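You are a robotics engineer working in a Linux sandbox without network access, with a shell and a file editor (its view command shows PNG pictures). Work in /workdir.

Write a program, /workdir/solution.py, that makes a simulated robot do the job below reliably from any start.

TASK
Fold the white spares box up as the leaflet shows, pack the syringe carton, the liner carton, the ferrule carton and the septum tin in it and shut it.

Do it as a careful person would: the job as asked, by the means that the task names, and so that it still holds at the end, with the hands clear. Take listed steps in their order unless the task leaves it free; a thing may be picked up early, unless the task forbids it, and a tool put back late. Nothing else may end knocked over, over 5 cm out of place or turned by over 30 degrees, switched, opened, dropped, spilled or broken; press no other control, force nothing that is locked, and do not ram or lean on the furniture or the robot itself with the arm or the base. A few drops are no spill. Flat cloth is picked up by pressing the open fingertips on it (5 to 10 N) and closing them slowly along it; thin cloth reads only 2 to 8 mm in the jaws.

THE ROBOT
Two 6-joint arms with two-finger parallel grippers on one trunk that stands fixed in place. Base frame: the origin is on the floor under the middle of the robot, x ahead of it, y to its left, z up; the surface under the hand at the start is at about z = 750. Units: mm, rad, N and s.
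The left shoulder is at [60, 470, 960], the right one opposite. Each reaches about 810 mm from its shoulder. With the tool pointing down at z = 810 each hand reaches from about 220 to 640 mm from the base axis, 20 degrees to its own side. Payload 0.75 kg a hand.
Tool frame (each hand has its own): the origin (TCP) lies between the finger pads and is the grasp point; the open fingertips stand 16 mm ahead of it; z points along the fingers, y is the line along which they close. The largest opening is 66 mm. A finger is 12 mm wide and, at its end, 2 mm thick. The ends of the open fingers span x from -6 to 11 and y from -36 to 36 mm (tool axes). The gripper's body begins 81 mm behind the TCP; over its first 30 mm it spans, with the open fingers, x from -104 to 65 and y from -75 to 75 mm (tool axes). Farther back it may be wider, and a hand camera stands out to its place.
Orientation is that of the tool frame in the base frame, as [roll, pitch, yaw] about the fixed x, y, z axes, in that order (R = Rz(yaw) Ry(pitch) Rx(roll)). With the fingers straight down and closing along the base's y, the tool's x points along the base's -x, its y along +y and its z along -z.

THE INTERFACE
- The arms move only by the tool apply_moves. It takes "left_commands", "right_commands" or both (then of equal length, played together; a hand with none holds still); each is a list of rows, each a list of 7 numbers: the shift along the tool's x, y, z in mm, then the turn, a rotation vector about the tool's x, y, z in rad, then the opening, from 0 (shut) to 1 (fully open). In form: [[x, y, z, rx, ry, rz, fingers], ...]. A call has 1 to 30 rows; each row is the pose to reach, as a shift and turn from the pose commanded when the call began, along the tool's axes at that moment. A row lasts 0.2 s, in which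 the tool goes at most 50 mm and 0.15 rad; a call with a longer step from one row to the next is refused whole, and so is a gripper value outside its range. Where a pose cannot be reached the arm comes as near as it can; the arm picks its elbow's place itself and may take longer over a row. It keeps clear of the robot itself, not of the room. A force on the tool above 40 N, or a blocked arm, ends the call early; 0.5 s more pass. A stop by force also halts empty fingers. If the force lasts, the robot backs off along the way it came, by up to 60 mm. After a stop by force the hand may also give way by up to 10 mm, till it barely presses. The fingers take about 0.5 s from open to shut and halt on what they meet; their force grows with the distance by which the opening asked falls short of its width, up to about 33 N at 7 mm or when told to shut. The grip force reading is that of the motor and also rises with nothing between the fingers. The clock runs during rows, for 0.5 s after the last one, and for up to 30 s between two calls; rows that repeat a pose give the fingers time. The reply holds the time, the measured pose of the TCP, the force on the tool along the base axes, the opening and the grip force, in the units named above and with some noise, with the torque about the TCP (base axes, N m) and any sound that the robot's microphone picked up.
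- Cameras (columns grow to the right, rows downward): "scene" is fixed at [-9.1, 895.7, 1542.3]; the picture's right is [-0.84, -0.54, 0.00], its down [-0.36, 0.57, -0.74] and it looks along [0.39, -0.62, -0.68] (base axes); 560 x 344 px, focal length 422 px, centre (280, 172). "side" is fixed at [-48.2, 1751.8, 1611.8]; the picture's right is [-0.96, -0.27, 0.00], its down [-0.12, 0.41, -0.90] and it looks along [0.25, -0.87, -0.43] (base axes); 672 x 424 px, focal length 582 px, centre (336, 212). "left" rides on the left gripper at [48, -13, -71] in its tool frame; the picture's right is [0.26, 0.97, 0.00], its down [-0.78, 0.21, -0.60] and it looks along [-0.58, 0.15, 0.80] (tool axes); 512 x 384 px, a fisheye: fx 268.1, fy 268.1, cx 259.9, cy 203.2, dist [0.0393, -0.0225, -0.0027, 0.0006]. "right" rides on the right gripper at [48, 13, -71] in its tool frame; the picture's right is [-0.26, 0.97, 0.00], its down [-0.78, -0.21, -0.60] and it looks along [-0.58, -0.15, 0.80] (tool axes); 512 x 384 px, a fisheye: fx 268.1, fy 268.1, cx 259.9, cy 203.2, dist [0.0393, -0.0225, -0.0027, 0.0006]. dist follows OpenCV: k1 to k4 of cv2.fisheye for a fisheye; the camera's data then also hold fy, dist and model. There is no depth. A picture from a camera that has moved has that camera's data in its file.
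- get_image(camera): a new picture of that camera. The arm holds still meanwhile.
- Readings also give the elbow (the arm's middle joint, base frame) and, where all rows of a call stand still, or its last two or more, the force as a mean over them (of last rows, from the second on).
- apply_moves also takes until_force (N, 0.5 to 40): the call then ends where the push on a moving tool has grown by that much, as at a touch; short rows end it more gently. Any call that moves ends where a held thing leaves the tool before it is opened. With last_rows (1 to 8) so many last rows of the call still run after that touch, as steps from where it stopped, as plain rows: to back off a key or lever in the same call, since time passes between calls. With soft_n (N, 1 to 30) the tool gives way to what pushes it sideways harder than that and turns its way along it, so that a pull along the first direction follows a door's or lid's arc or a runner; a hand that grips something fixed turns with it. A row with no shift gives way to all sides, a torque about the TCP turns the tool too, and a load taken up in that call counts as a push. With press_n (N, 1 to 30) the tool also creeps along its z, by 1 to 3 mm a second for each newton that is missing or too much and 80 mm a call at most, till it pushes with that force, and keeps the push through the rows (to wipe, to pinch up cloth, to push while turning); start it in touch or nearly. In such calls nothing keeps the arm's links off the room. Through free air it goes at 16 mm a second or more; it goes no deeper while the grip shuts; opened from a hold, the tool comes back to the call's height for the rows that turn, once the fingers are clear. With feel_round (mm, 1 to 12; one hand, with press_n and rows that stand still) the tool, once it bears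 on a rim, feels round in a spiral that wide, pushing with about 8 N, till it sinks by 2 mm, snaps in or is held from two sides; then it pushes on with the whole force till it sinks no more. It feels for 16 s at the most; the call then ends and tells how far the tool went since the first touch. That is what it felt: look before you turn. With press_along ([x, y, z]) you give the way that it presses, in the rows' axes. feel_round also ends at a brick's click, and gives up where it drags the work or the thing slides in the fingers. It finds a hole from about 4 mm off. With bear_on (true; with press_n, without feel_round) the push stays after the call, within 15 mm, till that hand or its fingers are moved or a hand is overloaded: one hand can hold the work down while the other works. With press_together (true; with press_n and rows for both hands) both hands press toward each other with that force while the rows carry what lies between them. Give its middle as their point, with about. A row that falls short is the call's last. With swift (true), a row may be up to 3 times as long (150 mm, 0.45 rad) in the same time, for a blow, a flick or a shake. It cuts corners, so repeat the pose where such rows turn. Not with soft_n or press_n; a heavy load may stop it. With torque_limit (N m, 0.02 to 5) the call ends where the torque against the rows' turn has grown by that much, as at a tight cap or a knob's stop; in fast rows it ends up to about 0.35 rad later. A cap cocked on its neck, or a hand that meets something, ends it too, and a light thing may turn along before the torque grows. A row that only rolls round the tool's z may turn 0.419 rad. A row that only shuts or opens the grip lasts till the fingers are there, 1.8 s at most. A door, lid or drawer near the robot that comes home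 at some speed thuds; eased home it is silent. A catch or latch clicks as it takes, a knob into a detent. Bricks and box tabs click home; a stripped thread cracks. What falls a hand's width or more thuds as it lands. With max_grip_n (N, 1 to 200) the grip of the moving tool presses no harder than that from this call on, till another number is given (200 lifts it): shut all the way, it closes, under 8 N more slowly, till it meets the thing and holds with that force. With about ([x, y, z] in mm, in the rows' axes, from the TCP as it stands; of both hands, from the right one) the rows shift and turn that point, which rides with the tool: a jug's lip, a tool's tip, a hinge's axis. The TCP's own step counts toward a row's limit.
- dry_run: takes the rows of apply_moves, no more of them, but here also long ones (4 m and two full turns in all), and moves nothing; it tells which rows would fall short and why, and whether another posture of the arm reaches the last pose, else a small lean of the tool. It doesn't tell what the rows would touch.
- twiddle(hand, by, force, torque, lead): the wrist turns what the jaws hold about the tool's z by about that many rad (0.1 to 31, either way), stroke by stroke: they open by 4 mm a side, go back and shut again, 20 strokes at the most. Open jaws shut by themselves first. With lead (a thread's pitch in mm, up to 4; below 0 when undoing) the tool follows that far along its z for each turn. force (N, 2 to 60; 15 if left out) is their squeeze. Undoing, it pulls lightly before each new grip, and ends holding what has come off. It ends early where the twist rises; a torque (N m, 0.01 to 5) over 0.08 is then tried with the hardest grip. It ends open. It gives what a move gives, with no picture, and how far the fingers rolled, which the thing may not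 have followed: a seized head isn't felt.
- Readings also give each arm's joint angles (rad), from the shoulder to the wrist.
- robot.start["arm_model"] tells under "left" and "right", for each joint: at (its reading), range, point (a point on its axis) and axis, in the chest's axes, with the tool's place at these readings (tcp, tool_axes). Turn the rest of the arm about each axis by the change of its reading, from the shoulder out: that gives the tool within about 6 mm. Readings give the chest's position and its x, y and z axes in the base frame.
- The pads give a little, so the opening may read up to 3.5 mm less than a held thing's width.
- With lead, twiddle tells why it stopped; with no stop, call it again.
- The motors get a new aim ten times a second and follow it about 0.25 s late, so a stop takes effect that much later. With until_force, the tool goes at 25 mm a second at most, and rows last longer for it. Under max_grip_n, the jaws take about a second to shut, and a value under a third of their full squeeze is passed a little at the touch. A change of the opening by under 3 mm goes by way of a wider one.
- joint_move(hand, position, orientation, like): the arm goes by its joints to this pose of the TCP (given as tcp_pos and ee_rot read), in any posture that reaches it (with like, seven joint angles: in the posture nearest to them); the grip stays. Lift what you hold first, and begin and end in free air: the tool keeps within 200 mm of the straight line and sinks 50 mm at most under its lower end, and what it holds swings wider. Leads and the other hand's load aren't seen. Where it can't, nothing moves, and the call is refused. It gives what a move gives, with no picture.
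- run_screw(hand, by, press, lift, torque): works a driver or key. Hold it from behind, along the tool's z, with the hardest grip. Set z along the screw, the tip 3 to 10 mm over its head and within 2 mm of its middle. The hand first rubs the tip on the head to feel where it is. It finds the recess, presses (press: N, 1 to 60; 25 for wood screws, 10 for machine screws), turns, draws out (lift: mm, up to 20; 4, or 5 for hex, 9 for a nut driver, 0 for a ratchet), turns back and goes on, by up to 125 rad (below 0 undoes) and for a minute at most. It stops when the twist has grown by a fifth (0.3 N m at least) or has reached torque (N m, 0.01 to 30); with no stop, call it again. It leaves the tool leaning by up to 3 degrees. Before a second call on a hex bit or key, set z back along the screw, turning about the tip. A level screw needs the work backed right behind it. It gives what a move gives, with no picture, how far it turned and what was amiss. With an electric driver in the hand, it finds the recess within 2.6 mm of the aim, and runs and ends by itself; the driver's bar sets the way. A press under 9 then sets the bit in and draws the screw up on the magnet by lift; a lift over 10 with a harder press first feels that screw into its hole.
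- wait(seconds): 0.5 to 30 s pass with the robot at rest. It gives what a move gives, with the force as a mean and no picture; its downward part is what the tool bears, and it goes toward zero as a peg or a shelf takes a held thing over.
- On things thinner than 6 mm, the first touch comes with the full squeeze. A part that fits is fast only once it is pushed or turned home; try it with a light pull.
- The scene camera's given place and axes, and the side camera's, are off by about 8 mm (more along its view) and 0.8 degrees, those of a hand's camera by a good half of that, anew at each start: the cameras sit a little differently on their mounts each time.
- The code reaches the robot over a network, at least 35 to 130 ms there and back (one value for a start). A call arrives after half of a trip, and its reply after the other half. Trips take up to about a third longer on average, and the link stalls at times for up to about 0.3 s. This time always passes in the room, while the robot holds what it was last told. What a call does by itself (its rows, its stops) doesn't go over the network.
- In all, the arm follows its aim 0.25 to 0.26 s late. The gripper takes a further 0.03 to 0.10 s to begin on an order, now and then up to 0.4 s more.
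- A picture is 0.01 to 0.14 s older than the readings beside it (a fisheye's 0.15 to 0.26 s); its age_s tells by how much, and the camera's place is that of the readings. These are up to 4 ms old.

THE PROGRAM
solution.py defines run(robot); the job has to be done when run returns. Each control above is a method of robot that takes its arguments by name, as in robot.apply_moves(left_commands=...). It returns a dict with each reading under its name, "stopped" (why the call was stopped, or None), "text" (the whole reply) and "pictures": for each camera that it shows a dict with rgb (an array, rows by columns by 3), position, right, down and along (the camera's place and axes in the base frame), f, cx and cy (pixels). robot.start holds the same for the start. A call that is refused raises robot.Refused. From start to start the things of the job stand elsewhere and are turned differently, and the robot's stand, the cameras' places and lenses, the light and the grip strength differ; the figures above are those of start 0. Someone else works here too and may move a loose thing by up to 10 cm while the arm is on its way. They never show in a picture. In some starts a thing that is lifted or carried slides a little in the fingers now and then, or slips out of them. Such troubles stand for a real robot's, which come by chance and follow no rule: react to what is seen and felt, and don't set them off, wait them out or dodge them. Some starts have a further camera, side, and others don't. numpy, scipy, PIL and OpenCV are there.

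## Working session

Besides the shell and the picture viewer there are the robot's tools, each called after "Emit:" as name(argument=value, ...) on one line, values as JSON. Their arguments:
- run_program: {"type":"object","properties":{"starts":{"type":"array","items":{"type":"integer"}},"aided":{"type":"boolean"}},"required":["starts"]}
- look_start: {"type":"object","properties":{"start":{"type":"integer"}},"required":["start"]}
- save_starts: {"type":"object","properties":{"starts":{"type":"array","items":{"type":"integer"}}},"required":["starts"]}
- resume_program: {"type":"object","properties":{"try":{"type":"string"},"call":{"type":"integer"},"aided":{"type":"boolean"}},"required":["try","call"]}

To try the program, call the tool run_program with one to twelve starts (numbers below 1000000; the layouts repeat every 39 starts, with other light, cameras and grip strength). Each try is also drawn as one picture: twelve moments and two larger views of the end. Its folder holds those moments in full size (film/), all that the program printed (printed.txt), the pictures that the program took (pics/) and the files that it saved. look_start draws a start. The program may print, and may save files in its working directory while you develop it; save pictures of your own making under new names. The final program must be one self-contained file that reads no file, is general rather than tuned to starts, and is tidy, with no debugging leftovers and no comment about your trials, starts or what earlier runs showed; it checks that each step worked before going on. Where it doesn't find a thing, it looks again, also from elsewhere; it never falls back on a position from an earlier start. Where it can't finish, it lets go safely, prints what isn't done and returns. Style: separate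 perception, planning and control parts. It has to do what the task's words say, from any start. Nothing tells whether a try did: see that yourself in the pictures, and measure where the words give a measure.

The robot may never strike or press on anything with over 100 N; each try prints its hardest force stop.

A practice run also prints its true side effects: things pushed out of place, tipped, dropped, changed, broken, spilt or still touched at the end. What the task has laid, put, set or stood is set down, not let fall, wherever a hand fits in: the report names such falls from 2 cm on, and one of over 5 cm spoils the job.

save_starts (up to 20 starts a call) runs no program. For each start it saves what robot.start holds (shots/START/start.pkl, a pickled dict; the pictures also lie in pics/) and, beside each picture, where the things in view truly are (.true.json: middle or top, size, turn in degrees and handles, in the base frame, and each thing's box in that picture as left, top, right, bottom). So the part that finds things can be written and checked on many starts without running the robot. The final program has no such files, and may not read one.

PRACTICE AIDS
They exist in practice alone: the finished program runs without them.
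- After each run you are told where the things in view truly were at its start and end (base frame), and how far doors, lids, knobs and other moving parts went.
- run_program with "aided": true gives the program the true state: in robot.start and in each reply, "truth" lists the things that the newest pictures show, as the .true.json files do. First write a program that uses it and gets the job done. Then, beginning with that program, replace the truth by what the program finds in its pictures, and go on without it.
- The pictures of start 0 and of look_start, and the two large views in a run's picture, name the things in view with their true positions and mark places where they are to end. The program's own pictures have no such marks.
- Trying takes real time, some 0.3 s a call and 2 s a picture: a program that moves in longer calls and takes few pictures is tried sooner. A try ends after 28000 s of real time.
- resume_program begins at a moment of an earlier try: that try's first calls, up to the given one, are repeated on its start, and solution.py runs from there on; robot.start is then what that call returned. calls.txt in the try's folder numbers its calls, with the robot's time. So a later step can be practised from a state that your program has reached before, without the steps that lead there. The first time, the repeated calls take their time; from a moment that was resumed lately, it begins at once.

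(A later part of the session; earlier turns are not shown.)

```bash
cd /workdir; ls; wc -l new/* src/* exp/lib.py; cat new/a_geom.py new/b_kin.py new/c_model.py
```

```text
__pycache__
an1.py
an10.py
an11.py
an12.py
an13.py
an14.py
an15.py
an16.py
an17.py
an2.py
an3.py
an4.py
an5.py
an6.py
an7.py
an8.py
an9.py
cal.pkl
dev.py
exp
fit0.py
geo.py
lay.py
mk
mock.py
new
ortho.py
pics
q1.py
q2.py
runs
shots
show
solution.py
src
src_old
start0
summ.py
t1.py
t2.py
v
   144 new/a_geom.py
    79 new/b_kin.py
    77 new/c_model.py
   448 new/d_see.py
    81 new/e_bench.py
   215 new/f_plan.py
   208 new/g_arm.py
   139 src/a_geom.py
    79 src/b_kin.py
    77 src/c_model.py
   392 src/d_see.py
   214 src/e_arm.py
    39 src/f_plan.py
    86 src/z_dev.py
   335 exp/lib.py
  2613 total
import re

import numpy as np
import cv2
from scipy import ndimage
from scipy.optimize import least_squares
from scipy.spatial.transform import Rotation


class Trouble(Exception):
    """A step that cannot go on as planned."""


# =====================================================================================
# Geometry: poses are 4 x 4 matrices, lengths are in mm, angles in degrees unless noted
# =====================================================================================

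X, Y, Z = np.eye(3)


def vec(*v):
    return np.array(v, float)


def unit(v):
    v = np.asarray(v, float)
    return v / np.linalg.norm(v)


def sin(deg):
    return np.sin(np.radians(deg))


def cos(deg):
    return np.cos(np.radians(deg))


def rot(axis, deg):
    return Rotation.from_rotvec(unit(axis) * np.radians(deg)).as_matrix()


def pose(R=None, p=(0, 0, 0)):
    T = np.eye(4)
    if R is not None:
        T[:3, :3] = R
    T[:3, 3] = p
    return T


def inv(T):
    return pose(T[:3, :3].T, -T[:3, :3].T @ T[:3, 3])


def apply(T, pts):
    return np.asarray(pts, float) @ T[:3, :3].T + T[:3, 3]


def turn_about(point, axis, deg):
    R = rot(axis, deg)
    return pose(R, np.asarray(point, float) - R @ point)


def to_six(T):
    """Shift (mm) and rotation vector (rad) of a pose."""
    return np.r_[T[:3, 3], Rotation.from_matrix(T[:3, :3]).as_rotvec()]


def from_six(v):
    return pose(Rotation.from_rotvec(v[3:6]).as_matrix(), v[:3])


def blend(A, B, t):
    """The pose that lies the share t of the way from A to B."""
    return A @ from_six(t * to_six(inv(A) @ B))


def flat_pose(x, y, z, yaw):
    return pose(rot(Z, yaw), (x, y, z))


def yaw_of(T):
    return np.degrees(np.arctan2(T[1, 0], T[0, 0]))


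def wrap(deg, period=360.0):
    return (deg + period / 2) % period - period / 2


class View:
    """A picture with its lens and the pose of its camera (axes: right, down, along)."""

    def __init__(self, picture):
        self.rgb = np.asarray(picture["rgb"])
        self.height, self.width = self.rgb.shape[:2]
        axes = np.c_[picture["right"], picture["down"], picture["along"]]
        self.T = pose(Rotation.from_matrix(axes).as_matrix(), picture["position"])
        self.f = vec(picture["f"], picture.get("fy", picture["f"]))
        self.c = vec(picture["cx"], picture["cy"])
        self.fisheye = picture.get("model") == "fisheye"
        self.dist = np.asarray(picture.get("dist", np.zeros(5)), float)

    def _radius(self, theta):
        t2, k = theta * theta, self.dist
        return theta * (1 + t2 * (k[0] + t2 * (k[1] + t2 * (k[2] + t2 * k[3]))))

    def pixels(self, pts):
        """Pixels of points given in the camera's frame."""
        pts = np.asarray(pts, float)
        if self.fisheye:
            r = np.hypot(pts[..., 0], pts[..., 1]) + 1e-9
            theta = np.arctan2(r, pts[..., 2])
            scale = np.where(theta < 1.35, self._radius(theta), 10.0) / r
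            return pts[..., :2] * scale[..., None] * self.f + self.c
        xy = pts[..., :2] / np.maximum(pts[..., 2:], 1e-3)
        return xy * self.f + self.c

    def project(self, pts, T=None):
        return self.pixels(apply(inv(self.T if T is None else T), pts))

    def rays(self, px):
        """Unit rays of pixels in the camera's frame."""
        xy = (np.asarray(px, float) - self.c) / self.f
        if self.fisheye:
            r = np.linalg.norm(xy, axis=-1) + 1e-9
            table = np.linspace(0, 1.35, 400)
            theta = np.interp(r, self._radius(table), table)
            return np.concatenate([xy * (np.sin(theta) / r)[..., None], np.cos(theta)[..., None]], -1)
        d = np.concatenate([xy, np.ones(xy.shape[:-1] + (1,))], -1)
        return d / np.linalg.norm(d, axis=-1, keepdims=True)

    def on_level(self, px, z, T=None):
        """Points at height z that the pixels look at."""
        T = self.T if T is None else T
        d = self.rays(px) @ T[:3, :3].T
        return T[:3, 3] + d * ((z - T[2, 3]) / np.minimum(d[..., 2], -1e-3))[..., None]

    def sample(self, image, px):
        px = np.asarray(px, np.float32)
        flat = px.reshape(-1, 2)
        n = len(flat)
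        grid = np.zeros((-(-n // 1024) * 1024, 2), np.float32)
        grid[:n] = flat
        out = cv2.remap(image, grid.reshape(-1, 1024, 2), None, cv2.INTER_LINEAR)
        return out.reshape((-1,) + image.shape[2:])[:n].reshape(px.shape[:-1] + image.shape[2:])


# =====================================================================================
# Kinematics of one arm
# =====================================================================================

UPPER_ARM, ELBOW_OFFSET, FOREARM, WRIST_TO_TCP = 300.0, 60.0, 300.0, 199.8
TIP = 16.0          # the fingertips' place along the tool's z
FULL_OPENING = 66.0


def _ry(a):
    c, s = np.cos(a), np.sin(a)
    return np.array([[c, 0, s], [0, 1, 0], [-s, 0, c]])


def _rz(a):
    c, s = np.cos(a), np.sin(a)
    return np.array([[c, -s, 0], [s, c, 0], [0, 0, 1]])


class Chain:
    """Six joints (rad): waist, shoulder, elbow, forearm roll, wrist pitch, wrist roll."""

    USED = [0, 1, 3, 4, 5, 6]

    def __init__(self, start, side):
        model = start["arm_model"][side]
        self.shoulder = np.add(start["chest position"], model["point"][1])
        self.limits = np.array(model["range"])[self.USED]
        mirror = np.sign(model["axis"][0][2])
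        self.sign = vec(mirror, 1, 1, mirror, 1, mirror)

    def frames(self, q):
        """Elbow, wrist and the turn of every link."""
        a = q * self.sign
        R0 = _rz(a[0])
        R1 = R0 @ _ry(a[1])
        R2 = R1 @ _ry(a[2])
        R3 = R2 @ _rz(a[3])
        R4 = R3 @ _ry(a[4])
        elbow = self.shoulder + R1 @ vec(ELBOW_OFFSET, 0, UPPER_ARM)
        return elbow, elbow + FOREARM * R2[:, 2], (R0, R1, R2, R3, R4, R4 @ _rz(a[5]))

    def forward(self, q):
        _, wrist, turns = self.frames(q)
        return pose(turns[5], wrist + WRIST_TO_TCP * turns[5][:, 2])

    def jacobian(self, q, point):
        """Speed of a point of the hand (3 rows) and of its turn (3 rows) for each joint."""
        elbow, wrist, turns = self.frames(q)
        axes = np.array([R[:, k] for R, k in zip(turns, (2, 1, 1, 2, 1, 2))]) * self.sign[:, None]
        pivots = np.array([self.shoulder, self.shoulder, elbow, wrist, wrist, wrist])
        return np.vstack([np.cross(axes, point - pivots).T, axes.T])

    def inverse(self, T, near):
        """The joints for a pose, in the posture nearest to the given one; None out of reach."""
        w = T[:3, 3] - WRIST_TO_TCP * T[:3, 2] - self.shoulder
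        heading, r = np.arctan2(w[1], w[0]), np.hypot(w[0], w[1])
        upper, d = np.hypot(UPPER_ARM, ELBOW_OFFSET), np.linalg.norm(w)
        if d > upper + FOREARM - 1:
            return None
        skew = np.arctan2(ELBOW_OFFSET, UPPER_ARM)
        shoulder = np.arctan2(r, w[2]) - np.arccos((upper**2 + d * d - FOREARM**2) / (2 * upper * d)) - skew
        elbow = np.arccos((d * d - upper**2 - FOREARM**2) / (2 * upper * FOREARM)) + skew
        M = (_rz(heading) @ _ry(shoulder + elbow)).T @ T[:3, :3]
        options = []
        for s in (1, -1):
            a = vec(heading, shoulder, elbow, np.arctan2(s * M[1, 2], s * M[0, 2]),
                    s * np.arccos(np.clip(M[2, 2], -1, 1)), np.arctan2(s * M[2, 1], -s * M[2, 0]))
            q = a * self.sign
            options.append(near + (q - near + np.pi) % (2 * np.pi) - np.pi)
        return min(options, key=lambda q: np.abs(q - near).sum())

    def margin(self, q):
        """How far (rad) the joints keep from their limits."""
        if q is None:
            return -1.0
        return float(np.min(np.minimum(q - self.limits[:, 0], self.limits[:, 1] - q)))


# =====================================================================================
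# The box: panels of the blank in the floor's frame (x to its right, y to its back, z up)
# =====================================================================================

TABLE_Z = 750.0
CARD = 2.9          # thickness of the card


class Panel:
    def __init__(self, parent, outline, hinge=None, outward=None):
        """The outline is convex; the hinge is a point of the crease, outward leads away from it."""
        self.parent = parent
        self.outline = np.array(outline, float)
        if cv2.contourArea(self.outline.astype(np.float32), True) < 0:
            self.outline = self.outline[::-1]
        sides = np.roll(self.outline, -1, 0) - self.outline
        self.normals = np.c_[sides[:, 1], -sides[:, 0]] / np.linalg.norm(sides, axis=1)[:, None]
        self.offsets = (self.normals * self.outline).sum(1)
        if parent:
            self.hinge, self.outward = vec(*hinge, CARD / 2), vec(*outward, 0)
            self.axis = np.cross(self.outward, Z)
            self.length = float((self.outline @ outward).max() - np.dot(hinge, outward))

    def outside(self, xy):
        """How far points of the panel's plane lie beyond its outline."""
        return (xy @ self.normals.T - self.offsets).max(-1)


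def _blank():
    def across(*half):
        return list(half) + [(-x, y) for x, y in reversed(half)]

    panels = {"floor": Panel(None, across((91.5, -81.5), (91.5, 81.5))),
              "front": Panel("floor", across((92.5, -134.7), (92.5, -81.5)), (0, -81.5), (0, -1)),
              "top": Panel("front", across((89, -141.5), (89, -134.7)), (0, -134.7), (0, -1)),
              "inner": Panel("top", across((85.5, -191.3), (88.5, -141.5)), (0, -141.5), (0, -1)),
              "back": Panel("floor", across((92, 81.5), (92, 135)), (0, 81.5), (0, 1)),
              "lid": Panel("back", across((87.5, 135), (87.5, 288)), (0, 135), (0, 1)),
              "flap": Panel("lid", across((83.5, 288), (71.5, 333.5)), (0, 288), (0, 1))}
    ear = [(95, 78), (142.5, 78), (142, 121.5), (133, 137.7), (95, 137.7)]
    wing = [(87.5, 142.3), (101, 146.7), (112, 156.7), (124, 173.3), (132.5, 191.7), (132.5, 265.7), (87.5, 282)]
    for s, tag in ((-1, "l"), (1, "r")):
        side = [(s * x, y) for x, y in ((91.5, -78), (144.7, -78), (144.7, 78), (91.5, 78))]
        panels["side_" + tag] = Panel("floor", side, (s * 91.5, 0), (s, 0))
        for e, end in ((-1, "f"), (1, "b")):
            panels["ear_" + tag + end] = Panel("side_" + tag, [(s * x, e * y) for x, y in ear], (s * 118, e * 78), (0, e))
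        panels["wing_" + tag] = Panel("lid", [(s * x, y) for x, y in wing], (s * 87.5, 212), (s, 0))
    return panels


PANELS = _blank()
NAMES = list(PANELS)
HINGES = NAMES[1:]


def carried_by(hinge, name):
    while name and name != hinge:
        name = PANELS[name].parent
    return name == hinge


def panel_poses(floor, angles):
    """Pose of every panel's flat coordinates, from the floor's pose and the folds' angles."""
    poses = {"floor": floor}
    for name in HINGES:
        p = PANELS[name]
        poses[name] = poses[p.parent] @ turn_about(p.hinge, p.axis, angles.get(name, 0.0))
    return poses


def finger_corners(opening, side):
    """Corners of the last 30 mm of a finger in the tool's frame; side is the sign of its y."""
    half = opening / 2
    return np.array([(x, side * (half + y), TIP) for x in (-2.2, 7.45) for y in (0, 2.4)]
                    + [(x, side * (half + y), TIP - 30) for x in (-12.75, 13.75) for y in (2.85, 14.6)])
```

```bash
cd /workdir; cat new/d_see.py
```

```text
# =====================================================================================
# Perception: one Gaussian belief over the arms' errors, the box's place and its folds
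# =====================================================================================

class Belief:
    def __init__(self):
        self.x, self.P, self.at = np.zeros(0), np.zeros((0, 0)), {}

    def add(self, name, sigma):
        n, k = len(self.x), len(sigma)
        self.at[name] = np.arange(n, n + k)
        self.x = np.r_[self.x, np.zeros(k)]
        self.P = np.pad(self.P, (0, k))
        self.reset(name, 0.0, sigma)

    def reset(self, name, mean, sigma):
        i = self.at[name]
        self.x[i] = mean
        self.P[i, :] = self.P[:, i] = 0
        self.P[i, i] = np.square(sigma)

    def loosen(self, name, sigma):
        i = self.at[name]
        self.P[i, i] += np.square(sigma)

    def __getitem__(self, name):
        return self.x[self.at[name]]

    def sigma(self, name):
        return np.sqrt(np.diag(self.P)[self.at[name]])

    def solve(self, x, J, residual, noise, reach):
        """A robust step from x: the new mean, its covariance and the measurements' weights."""
        prior = np.linalg.inv(self.P)
        new, weight = x, np.ones(len(residual))
        for _ in range(6):
            w = weight / noise**2
            H = prior + J.T @ (J * w[:, None])
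            new = x + np.linalg.solve(H, J.T @ (w * residual) - prior @ (x - self.x))
            weight = 1 / (1 + ((residual - J @ (new - x)) / reach)**2)**2
        P = np.linalg.inv(H)
        return new, (P + P.T) / 2, weight


class HandEye:
    """How a hand and its camera truly lie, given the readings: joint offsets, sag and mount."""

    def __init__(self, belief, chain, side):
        self.belief, self.chain, self.side = belief, chain, side
        s = 1 if side == "left" else -1
        axes = [[s * 0.2568, -0.7751, -0.5773], [0.9665, s * 0.206, s * 0.1532], [0, -0.5973, 0.802]]
        self.mount = pose(Rotation.from_matrix(axes).as_matrix(), (48.1, -s * 12.85, -71.1))
        belief.add(side + " joints", [0.01, 0.012, 0.012, 0.04, 0.04, 0.04, 0.002, 0.003])
        belief.add(side + " base", [3, 3, 1.5])
        belief.add(side + " mount", [2.2, 2.2, 5, 0.005, 0.005, 0.005])

    def loads(self, q):
        """Gravity's torque (N m) on the shoulder and the elbow."""
        elbow, wrist, turns = self.chain.frames(q)
        ahead = turns[0][:, 0]
        hand = wrist + 70 * turns[5][:, 2]
        outer = 7.4 * (elbow + wrist) / 2 + 6.9 * hand
        about_elbow = (outer - 14.3 * elbow) @ ahead
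        about_shoulder = about_elbow + 18.2 * (elbow - self.chain.shoulder) @ ahead
        return vec(about_shoulder, about_elbow) / 1000

    def _terms(self, q):
        """The joints' errors for each unknown."""
        terms = np.eye(6, 8)
        terms[1, 6], terms[2, 7] = self.loads(q) - (6.0, 2.6)
        return terms

    def tool(self, q, x=None):
        """The tool's true pose at the read joints q."""
        x, at = self.belief.x if x is None else x, self.belief.at
        return pose(None, x[at[self.side + " base"]]) @ self.chain.forward(q + self._terms(q) @ x[at[self.side + " joints"]])

    def joints(self, T, near):
        """The joints that are read when the tool truly has the pose T; None out of reach."""
        q = self.chain.inverse(pose(None, -self.belief[self.side + " base"]) @ T, near)
        return None if q is None else q - self._terms(q) @ self.belief[self.side + " joints"]

    def camera(self, q, x):
        """The poses of the tool and its camera at the read joints q."""
        at = self.belief.at
        tool = self.tool(q, x) @ from_six(x[at["play"]])
        return tool, tool @ self.mount @ from_six(x[at[self.side + " mount"]])

    def twists(self, q, x):
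        """For each block of unknowns the camera's twists about the base's origin."""
        tool, camera = self.camera(q, x)
        return {self.side + " joints": self.chain.jacobian(q, np.zeros(3)) @ self._terms(q),
                self.side + " base": np.eye(6, 3), "play": own_twists(tool), self.side + " mount": own_twists(camera)}


def own_twists(T):
    """Twists about the base's origin of shifts along and turns about a frame's own axes."""
    R, p = T[:3, :3], T[:3, 3]
    return np.block([[R, np.cross(p, R.T).T], [np.zeros((3, 3)), R]])


class Marks:
    """Short pieces of the creases, slots and cut edges of the blank."""

    def __init__(self, piece=19.0):
        rows = []
        for k, (name, p) in enumerate(PANELS.items()):
            joined = [c for c in PANELS.values() if c.parent == name] + ([p] if p.parent else [])
            for a, b, n in zip(p.outline, np.roll(p.outline, -1, 0), p.normals):
                crease = next((c for c in joined if max(abs((e - c.hinge[:2]) @ c.outward[:2]) for e in (a, b)) < 0.1), None)
                length = np.linalg.norm(b - a)
                if (crease is None or crease is p) and length > 12:
                    cuts = np.linspace(2 / length, 1 - 2 / length, max(1, round(length / piece)) + 1)
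                    rows += [(k, crease is p, *(a + (b - a) * s), *(a + (b - a) * t), *n) for s, t in zip(cuts, cuts[1:])]
        rows = np.array(rows, float)
        self.panel, self.crease = rows[:, 0].astype(int), rows[:, 1] > 0
        self.a, self.b, self.normal = (np.c_[rows[:, i:i + 2], np.zeros(len(rows))] for i in (2, 4, 6))
        self.parent = np.array([NAMES.index(PANELS[NAMES[k]].parent or "floor") for k in self.panel])
        self.carried = np.array([[carried_by(h, NAMES[k]) for h in HINGES] for k in self.panel])

    def seen_from(self, poses, eye):
        """Ends of every piece as it shows from a point, the width of its dark line (0: a plain edge)
        and whether the other panels leave it in sight."""
        stack = np.array([poses[n] for n in NAMES])
        R, origin = stack[self.panel, :3, :3], stack[self.panel, :3, 3]
        a, b, out = (np.einsum("nij,nj->ni", R, v) for v in (self.a + Z * CARD / 2, self.b + Z * CARD / 2, self.normal))
        a, b = a + origin, b + origin
        to_eye = eye - (a + b) / 2
        to_eye /= np.linalg.norm(to_eye, axis=1)[:, None]
        own, other = R[:, :, 2], stack[self.parent, :3, 2]
        faces, other_faces, cut_faces = ((v * to_eye).sum(1) for v in (own, other, out))
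        inside = self.crease & (faces > 0) & (other_faces > 0)
        outside = self.crease & (faces <= 0) & (other_faces <= 0)
        dark_cut = ~self.crease & (cut_faces > 0.35)
        middle = (own + other) / np.maximum(1 + (own * other).sum(1), 0.5)[:, None]
        rim = np.cross(b - a, to_eye)
        rim *= (np.sign((rim * out).sum(1)) / np.linalg.norm(rim, axis=1))[:, None]
        shift = np.where(self.crease[:, None], rim, own * np.sign(faces)[:, None])
        shift[inside], shift[outside], shift[dark_cut] = middle[inside], -0.8 * middle[outside], 0
        a, b = a + shift * CARD / 2, b + shift * CARD / 2
        width = np.where(inside, 5.0, np.where(dark_cut, CARD * cut_faces, 0.0))
        grazing = (np.abs(faces) < 0.12) | (outside & ((own * other).sum(1) > 0.9))
        return a, b, width, ~(hidden(a, eye, poses) | hidden(b, eye, poses) | grazing)


def hidden(points, eye, poses, margin=1.5):
    """Which points have a panel between them and the eye."""
    covered = np.zeros(len(points), bool)
    distance = np.linalg.norm(points - eye, axis=1)
    for name, panel in PANELS.items():
        back = inv(poses[name] @ pose(None, Z * CARD / 2))
        p, e = apply(back, points), apply(back, eye)
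        share = p[:, 2] / (p[:, 2] - e[2] + 1e-9)
        hit = p + share[:, None] * (e - p)
        covered |= (share * distance > 3) & (share < 1) & (np.abs(p[:, 2]) > 0.4) & (panel.outside(hit[:, :2]) < margin)
    return covered


class EdgeImage:
    """Responses of a picture to dark lines and plain edges, across given pieces of line."""

    STEP = 0.5

    def __init__(self, view):
        self.view = view
        rgb = view.rgb.astype(np.float32)
        self.log = np.log(rgb + 8)
        bright = np.percentile(rgb.max(2), 85)
        dark = ndimage.binary_opening(rgb.max(2) < 0.36 * bright, iterations=3)
        clear = ~ndimage.binary_dilation(dark, iterations=4)
        clear[:3], clear[-3:], clear[:, :3], clear[:, -3:] = False, False, False, False
        self.clear = clear.astype(np.float32)

    def respond(self, line, normal, width, reach):
        """line: pixels along each piece. Gives the offsets and the response at each of them."""
        pad = 20
        offsets = np.arange(-np.ceil(reach / self.STEP) - pad, np.ceil(reach / self.STEP) + pad + 1) * self.STEP
        px = line[:, :, None, :] + offsets[None, None, :, None] * normal[:, None, None, :]
        strips = self.view.sample(self.log, px)
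        profile = 0.5 * (strips.mean(1) + np.median(strips, 1))
        grey = profile.mean(2)
        tint = profile - grey[..., None]
        response = np.zeros(grey.shape)
        scale = np.where(width > 0, np.clip(np.round(0.8 * width) / 2, 1.0, 4.0), 0.0)
        for s in np.unique(scale):
            k, sigma = scale == s, max(s, 1.0) / self.STEP
            if s > 0:
                response[k] = 2.5 * sigma**2 * ndimage.gaussian_filter1d(grey[k], sigma, 1, order=2)
            else:
                slope, hue = (ndimage.gaussian_filter1d(v[k], sigma, 1, order=1) for v in (grey, tint))
                response[k] = 2.0 * sigma * np.sqrt(slope**2 + 4 * (hue**2).sum(2))
        response *= self.view.sample(self.clear, px).min(1) > 0.99
        return offsets[pad:-pad], response[:, pad:-pad]

    def by_direction(self, count=12):
        """For lines of each direction, how much more than usual the picture shows one near each pixel."""
        grey = cv2.GaussianBlur(self.log.mean(2), (0, 0), 1.2)
        gx, gy = (cv2.Sobel(grey, -1, *order) / 8 for order in ((1, 0), (0, 1)))
        maps = []
        for angle in np.arange(count) * 180 / count:
            stroke = np.zeros((15, 15), np.float32)
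            cv2.line(stroke, *[(round(7 + s * cos(angle)), round(7 + s * sin(angle))) for s in (-7, 7)], 1.0)
            across, along = np.float32(cos(angle)) * gy - np.float32(sin(angle)) * gx, np.float32(cos(angle)) * gx + np.float32(sin(angle)) * gy
            line = np.abs(cv2.filter2D(across, -1, stroke / stroke.sum())) - cv2.filter2D(np.abs(along), -1, stroke / stroke.sum())
            line = cv2.GaussianBlur(cv2.dilate(np.sqrt(np.clip(line / 0.02, 0, 1)) * self.clear, np.ones((5, 5))), (0, 0), 1.5)
            maps.append((line - line[self.clear > 0].mean() - 0.1) * self.clear)
        return np.array(maps)


def best_peaks(offsets, response, spread, floor):
    """For each row the likeliest peak, given how far from zero it may lie: offset and height."""
    left, here, right = response[:, :-2], response[:, 1:-1], response[:, 2:]
    peak = (here > left) & (here >= right) & (here > floor) & (left > 0) & (right > 0)
    score = peak * np.sqrt(np.clip(here, 0, 8 * floor)) * np.exp(-0.5 * (offsets[1:-1] / spread[:, None])**2)
    rows, k = np.arange(len(score)), score.argmax(1)
    a, b, c = left[rows, k], here[rows, k], right[rows, k]
    fine = 0.5 * (a - c) / np.minimum(a - 2 * b + c, -1e-9)
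    found = score[rows, k] > 0.01 * np.sqrt(floor)
    return np.where(found, offsets[k + 1] + fine * (offsets[1] - offsets[0]), 0.0), b * found


class Tracker:
    """Fits the jointed model of the box and the fingers' outline to the hand cameras' pictures."""

    PLAY = [0.3, 0.3, 0.3, 0.002, 0.002, 0.002]

    def __init__(self, chains):
        self.belief = Belief()
        self.eyes = {side: HandEye(self.belief, chain, side) for side, chain in chains.items()}
        self.belief.add("play", self.PLAY)
        self.belief.add("box", [1, 1, 1, 1, 1, 1])
        self.belief.add("folds", np.full(len(HINGES), 1e-3))
        self.marks = Marks()
        self.quality = (0.0, 0.0)

    # ---- state

    def floor(self, x=None):
        b = (self.belief.x if x is None else x)[self.belief.at["box"]]
        return pose(_rz(b[5]), b[:3] + Z * TABLE_Z) @ from_six(vec(0, 0, 0, b[3], b[4], 0))

    def angles(self, x=None):
        return dict(zip(HINGES, np.degrees((self.belief.x if x is None else x)[self.belief.at["folds"]])))

    def poses(self, x=None):
        return panel_poses(self.floor(x), self.angles(x))

    def place_box(self, x, y, yaw, mm, deg):
        self.belief.reset("box", [x, y, 0, 0, 0, np.radians(yaw)], [mm, mm, 0.7, 1e-3, 1e-3, np.radians(deg)])

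    def box_may_move(self, mm, deg):
        self.belief.loosen("box", [mm, mm, 0, 0, 0, np.radians(deg)])
        self.belief.loosen("folds", np.where(np.abs(self.belief["folds"]) > 0.1, np.radians(deg / 2), 0.0))

    def camera(self, view, side, near):
        """The true pose of the hand camera that took a picture."""
        return self.eyes[side].camera(self._joints(view, side, near), self.belief.x)[1]

    def expect(self, hinge, angle, spread):
        i = self.belief.at["folds"][HINGES.index(hinge)]
        self.belief.x[i] = np.radians(angle)
        self.belief.P[i, :] = self.belief.P[:, i] = 0
        self.belief.P[i, i] = np.radians(spread)**2

    # ---- measurements

    def _joints(self, view, side, near):
        eye = self.eyes[side]
        return eye.chain.inverse(view.T @ inv(eye.mount), near)

    def _slopes(self, view, camera, points, normal):
        """Change of each point's pixel, along its normal, for a twist of the point (n x 6)."""
        base = view.project(points, camera)
        g = np.stack([((view.project(points + 0.01 * e, camera) - base) * normal).sum(1) for e in (X, Y, Z)], 1) / 0.01
        return np.c_[g, np.cross(points, g)]

    def _predict(self, view, side, q, x):
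        """The pieces in sight: pixels along them, normals, dark widths, pixels per mm and the Jacobian."""
        eye, at, m = self.eyes[side], self.belief.at, self.marks
        camera, poses = eye.camera(q, x)[1], self.poses(x)
        a, b, width, visible = m.seen_from(poses, camera[:3, 3])
        line = view.project(a[:, None] + (b - a)[:, None] * np.linspace(0.03, 0.97, 9)[None, :, None], camera)
        along = line[:, -1] - line[:, 0]
        length = np.linalg.norm(along, axis=1) + 1e-9
        normal = np.c_[-along[:, 1], along[:, 0]] / length[:, None]
        centre = line[:, 4]
        visible &= (length > 6) & (line.min((1, 2)) > 0) & (centre[:, 0] < view.width) & (centre[:, 1] < view.height)
        slopes = self._slopes(view, camera, (a + b) / 2, normal)
        zoom = np.linalg.norm(slopes[:, :3], axis=1)
        apart = centre[None] - centre[:, None]
        across, lengthwise = (np.abs((apart * v[:, None]).sum(2)) for v in (normal, along / length[:, None]))
        rival = (np.abs(normal @ normal.T) > 0.95) & (lengthwise < 0.55 * length[:, None]) & visible[None]
        rival &= across < np.maximum(3.5, 1.6 * width * zoom)[:, None]
        np.fill_diagonal(rival, False)
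        visible &= ~rival.any(1)
        J = np.zeros((len(a), len(x)))
        for block, twists in eye.twists(q, x).items():
            J[:, at[block]] = -slopes @ twists
        box = own_twists(poses["floor"])
        box[:3, :3] = np.eye(3)
        J[:, at["box"]] = slopes @ box
        for k, name in enumerate(HINGES):
            axis, point = poses[name][:3, :3] @ PANELS[name].axis, apply(poses[name], PANELS[name].hinge)
            J[:, at["folds"][k]] = m.carried[:, k] * (slopes @ np.r_[np.cross(point, axis), axis])
        k = np.flatnonzero(visible)
        return line[k], normal[k], width[k] * zoom[k], zoom[k], J[k]

    def _fit(self, image, side, q):
        """Fits the belief to a picture; gives a score and the share of the expected edges that were found."""
        belief, view = self.belief, image.view
        x, P = belief.x.copy(), belief.P
        for doubt in (1, 0.6, 0.35, 0.2, 0.1, 0.04, 0):
            line, normal, width, zoom, J = self._predict(view, side, q, x)
            clear = view.sample(image.clear, line).min(1) > 0.99 if len(line) else np.zeros(0, bool)
            if clear.sum() < 8:
                return 0.0, 0.0
            noise = np.hypot(np.where(width > 0, 0.5, 0.7), 0.45 * zoom)
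            before, now = (np.sqrt(((J @ C) * J).sum(1)) for C in (belief.P, P))
            spread = np.minimum(np.sqrt((doubt * before)**2 + now**2 + noise**2), 20)
            offsets, response = image.respond(line, normal, width, 3 * spread.max())
            offset, height = best_peaks(offsets, response, 1.3 * spread, 0.018)
            ok = clear & (height > 0)
            reach = 2.5 * np.hypot(noise, 0.4 * doubt * before)
            trust = noise * np.sqrt(1 + 0.03 / np.maximum(height, 1e-3)) * (1 + 2 * doubt)
            x, P, weight = belief.solve(x, J[ok], offset[ok], trust[ok], reach[ok])
        belief.x, belief.P = x, P
        evidence = (weight * np.sqrt(np.minimum(height[ok] / 0.08, 1))).sum()
        return evidence - 0.4 * clear.sum(), (weight > 0.5).sum() / clear.sum()

    def _search(self, image, side, q, count=6):
        """The likeliest places (x, y, yaw) of a box that has been pushed away, with its folds as they were."""
        view, camera = image.view, self.eyes[side].camera(q, self.belief.x)[1]
        floor, angles, strength = self.floor(), self.angles(), image.by_direction()
        steps = np.arange(-130, 131, 5.0)
        shifts = np.dstack(np.meshgrid(steps, steps, indexing="ij") + (np.zeros((len(steps),) * 2),))
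        turns, scores = np.arange(-30, 31, 3.0), []
        for turn in turns:
            poses = panel_poses(turn_about(floor[:3, 3], Z, turn) @ floor, angles)
            a, b, _, visible = self.marks.seen_from(poses, camera[:3, 3])
            a, b = (view.project(e[visible, None, None] + shifts, camera) for e in (a, b))
            d, middle = b - a, np.round((a + b) / 2).astype(int)
            direction = np.round(np.arctan2(d[..., 1], d[..., 0]) / np.pi * len(strength)).astype(int) % len(strength)
            scores.append(strength[direction, middle[..., 1].clip(0, view.height - 1), middle[..., 0].clip(0, view.width - 1)].sum(0))
        scores = np.array(scores)
        peaks = np.argwhere(scores == ndimage.maximum_filter(scores, 3))
        peaks = peaks[np.argsort(-scores[tuple(peaks.T)])[:count]]
        return [(*(floor[:2, 3] + shifts[i, j, :2]), yaw_of(floor) + turns[k]) for k, i, j in peaks]

    def see_box(self, view, side, near, guesses=({},)):
        """Takes in one picture of the box, trying each guess of some folds' angles, and other places of the box
        if none fits well. Tells whether the box was found; if not, the belief stays as it was."""
        belief = self.belief
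        belief.reset("play", 0.0, self.PLAY)
        image, q, before = EdgeImage(view), self._joints(view, side, near), (belief.x, belief.P)

        def attempt(guess, place=None):
            belief.x, belief.P = before[0].copy(), before[1].copy()
            for hinge, angle in guess.items():
                self.expect(hinge, angle, 5.0)
            if place:
                self.place_box(*place, 3.0, 1.5)
            return (*self._fit(image, side, q), guess, belief.x, belief.P)

        def best_of(fits):
            return max(fits, key=lambda fit: fit[0])

        best = best_of(attempt(guess) for guess in guesses)
        if best[1] < 0.8:
            belief.x, belief.P = before[0].copy(), before[1].copy()
            for hinge, angle in guesses[0].items():
                self.expect(hinge, angle, 5.0)
            belief.x = best_of(attempt(guesses[0], place) for place in self._search(image, side, q))[3]
            place = (*self.floor()[:2, 3], yaw_of(self.floor()))
            best = best_of([best] + [attempt(guess, place) for guess in guesses])
        self.quality = best[:2]
        found = best[1] >= 0.62 and best[0] > 2
        belief.x, belief.P = best[3:] if found else before
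        return found

    def see_fingers(self, view, side, opening):
        """Finds how the camera sits on its mount from the outline of the open fingers."""
        belief, eye = self.belief, self.eyes[side]
        at = belief.at[side + " mount"]
        grey = view.rgb.astype(np.float32).mean(2)
        x, P, good = belief.x.copy(), belief.P, 0
        for spread in (9, 5, 2.5, 1.2, 0.8):
            camera = eye.mount @ from_six(x[at])
            ends, centres = [], []
            for s in (-1, 1):
                corners = finger_corners(opening, s)
                seen = apply(inv(camera), corners)
                hull = cv2.convexHull((seen[:, :2] / seen[:, 2:]).astype(np.float32), returnPoints=False).ravel()
                for i, j in zip(hull, np.roll(hull, 1)):
                    if abs(i - j) == 4 or (abs(i - j) == 2 and max(i, j) < 4):
                        for t in np.linspace(0.1, 0.9, 6) if abs(i - j) == 4 else (0.3, 0.5, 0.7):
                            ends.append([corners[i] + (corners[j] - corners[i]) * (t + d) for d in (-0.03, 0, 0.03)])
                            centres.append(corners.mean(0))
            ends = np.array(ends)
            line = view.project(ends, camera)
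            normal = (line[:, 2] - line[:, 0]) @ [[0, 1], [-1, 0]]
            normal *= (np.sign(((line[:, 1] - view.project(centres, camera)) * normal).sum(1))
                       / np.linalg.norm(normal, axis=1))[:, None]
            offsets = np.arange(-3 * spread - 3, 3 * spread + 3.1, 0.25)
            profile = view.sample(grey, line[:, :, None] + offsets[None, None, :, None] * normal[:, None, None]).mean(1)
            response = ndimage.gaussian_filter1d(profile, 3, 1, order=1) * (np.roll(profile, 10, 1) < 75)
            offset, height = best_peaks(offsets, response, np.full(len(line), 1.5 * spread), 3.0)
            ok = height > 0
            J = np.zeros((len(line), len(x)))
            J[:, at] = -self._slopes(view, camera, ends[:, 1], normal) @ own_twists(camera)
            x, P, weight = belief.solve(x, J[ok], offset[ok], np.full(ok.sum(), 0.3 + 0.1 * spread), 1.2 * spread)
            good = (weight > 0.6).sum() / len(line)
        if good > 0.7:
            belief.x, belief.P = x, P
        return good > 0.7

    def find_blank(self, view, side, near):
        """Searches a picture for the creases of the flat blank; gives how clearly they stand out."""
        camera = self.camera(view, side, near)
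        cell, corner = 2.0, vec(0, -300)
        grid = np.stack(np.meshgrid(np.arange(420), np.arange(580), indexing="ij"), -1) * cell + corner
        px = view.project(np.dstack([grid, np.full(grid.shape[:2], TABLE_Z + CARD)]), camera)
        image = EdgeImage(view)
        grey, clear = view.sample(image.log.mean(2), px), view.sample(image.clear, px) > 0.99
        rough = ndimage.uniform_filter(np.abs(grey - ndimage.gaussian_filter(grey, 3)), 11)
        best = (-np.inf,)
        pieces = [(a[:2], b[:2]) for a, b, c in zip(self.marks.a, self.marks.b, self.marks.crease) if c]
        for yaw in np.arange(-45, 60, 1.5):
            turn = rot(Z, yaw)[:2, :2]
            level = cv2.getRotationMatrix2D((290, 210), -yaw, 1.0)
            score = 0
            g, ok = (cv2.warpAffine(v.astype(np.float32), level, (580, 420), borderValue=0) for v in (grey, clear & (rough < 0.06)))
            for axis in (0, 1):
                sigma = [5.0, 5.0]
                sigma[axis] = 1.5
                ridge = np.clip(ndimage.gaussian_filter(g, sigma, order=[2 * (axis == 0), 2 * (axis == 1)]), -0.006, 0.006)
                ridge = ndimage.maximum_filter1d(ridge * ndimage.minimum_filter(ok > 0.99, 7), 3, axis)
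                template = np.zeros((151, 341), np.float32)
                for a, b in pieces:
                    if abs(a[axis] - b[axis]) < 1:
                        cv2.line(template, *[tuple(np.round(e[::-1] / cell + (170, 75)).astype(int)) for e in (a, b)], 1.0)
                score = score + cv2.filter2D(ridge.astype(np.float32), -1, template, borderType=cv2.BORDER_CONSTANT)
            i, j = np.unravel_index(score.argmax(), score.shape)
            place = corner + cell * (vec(210, 290) + turn @ (vec(i, j) - (210, 290)))
            best = max(best, (float(score[i, j]), *place, yaw))
        self.place_box(*best[1:], 4.0, 1.5)
        return best[0]
```

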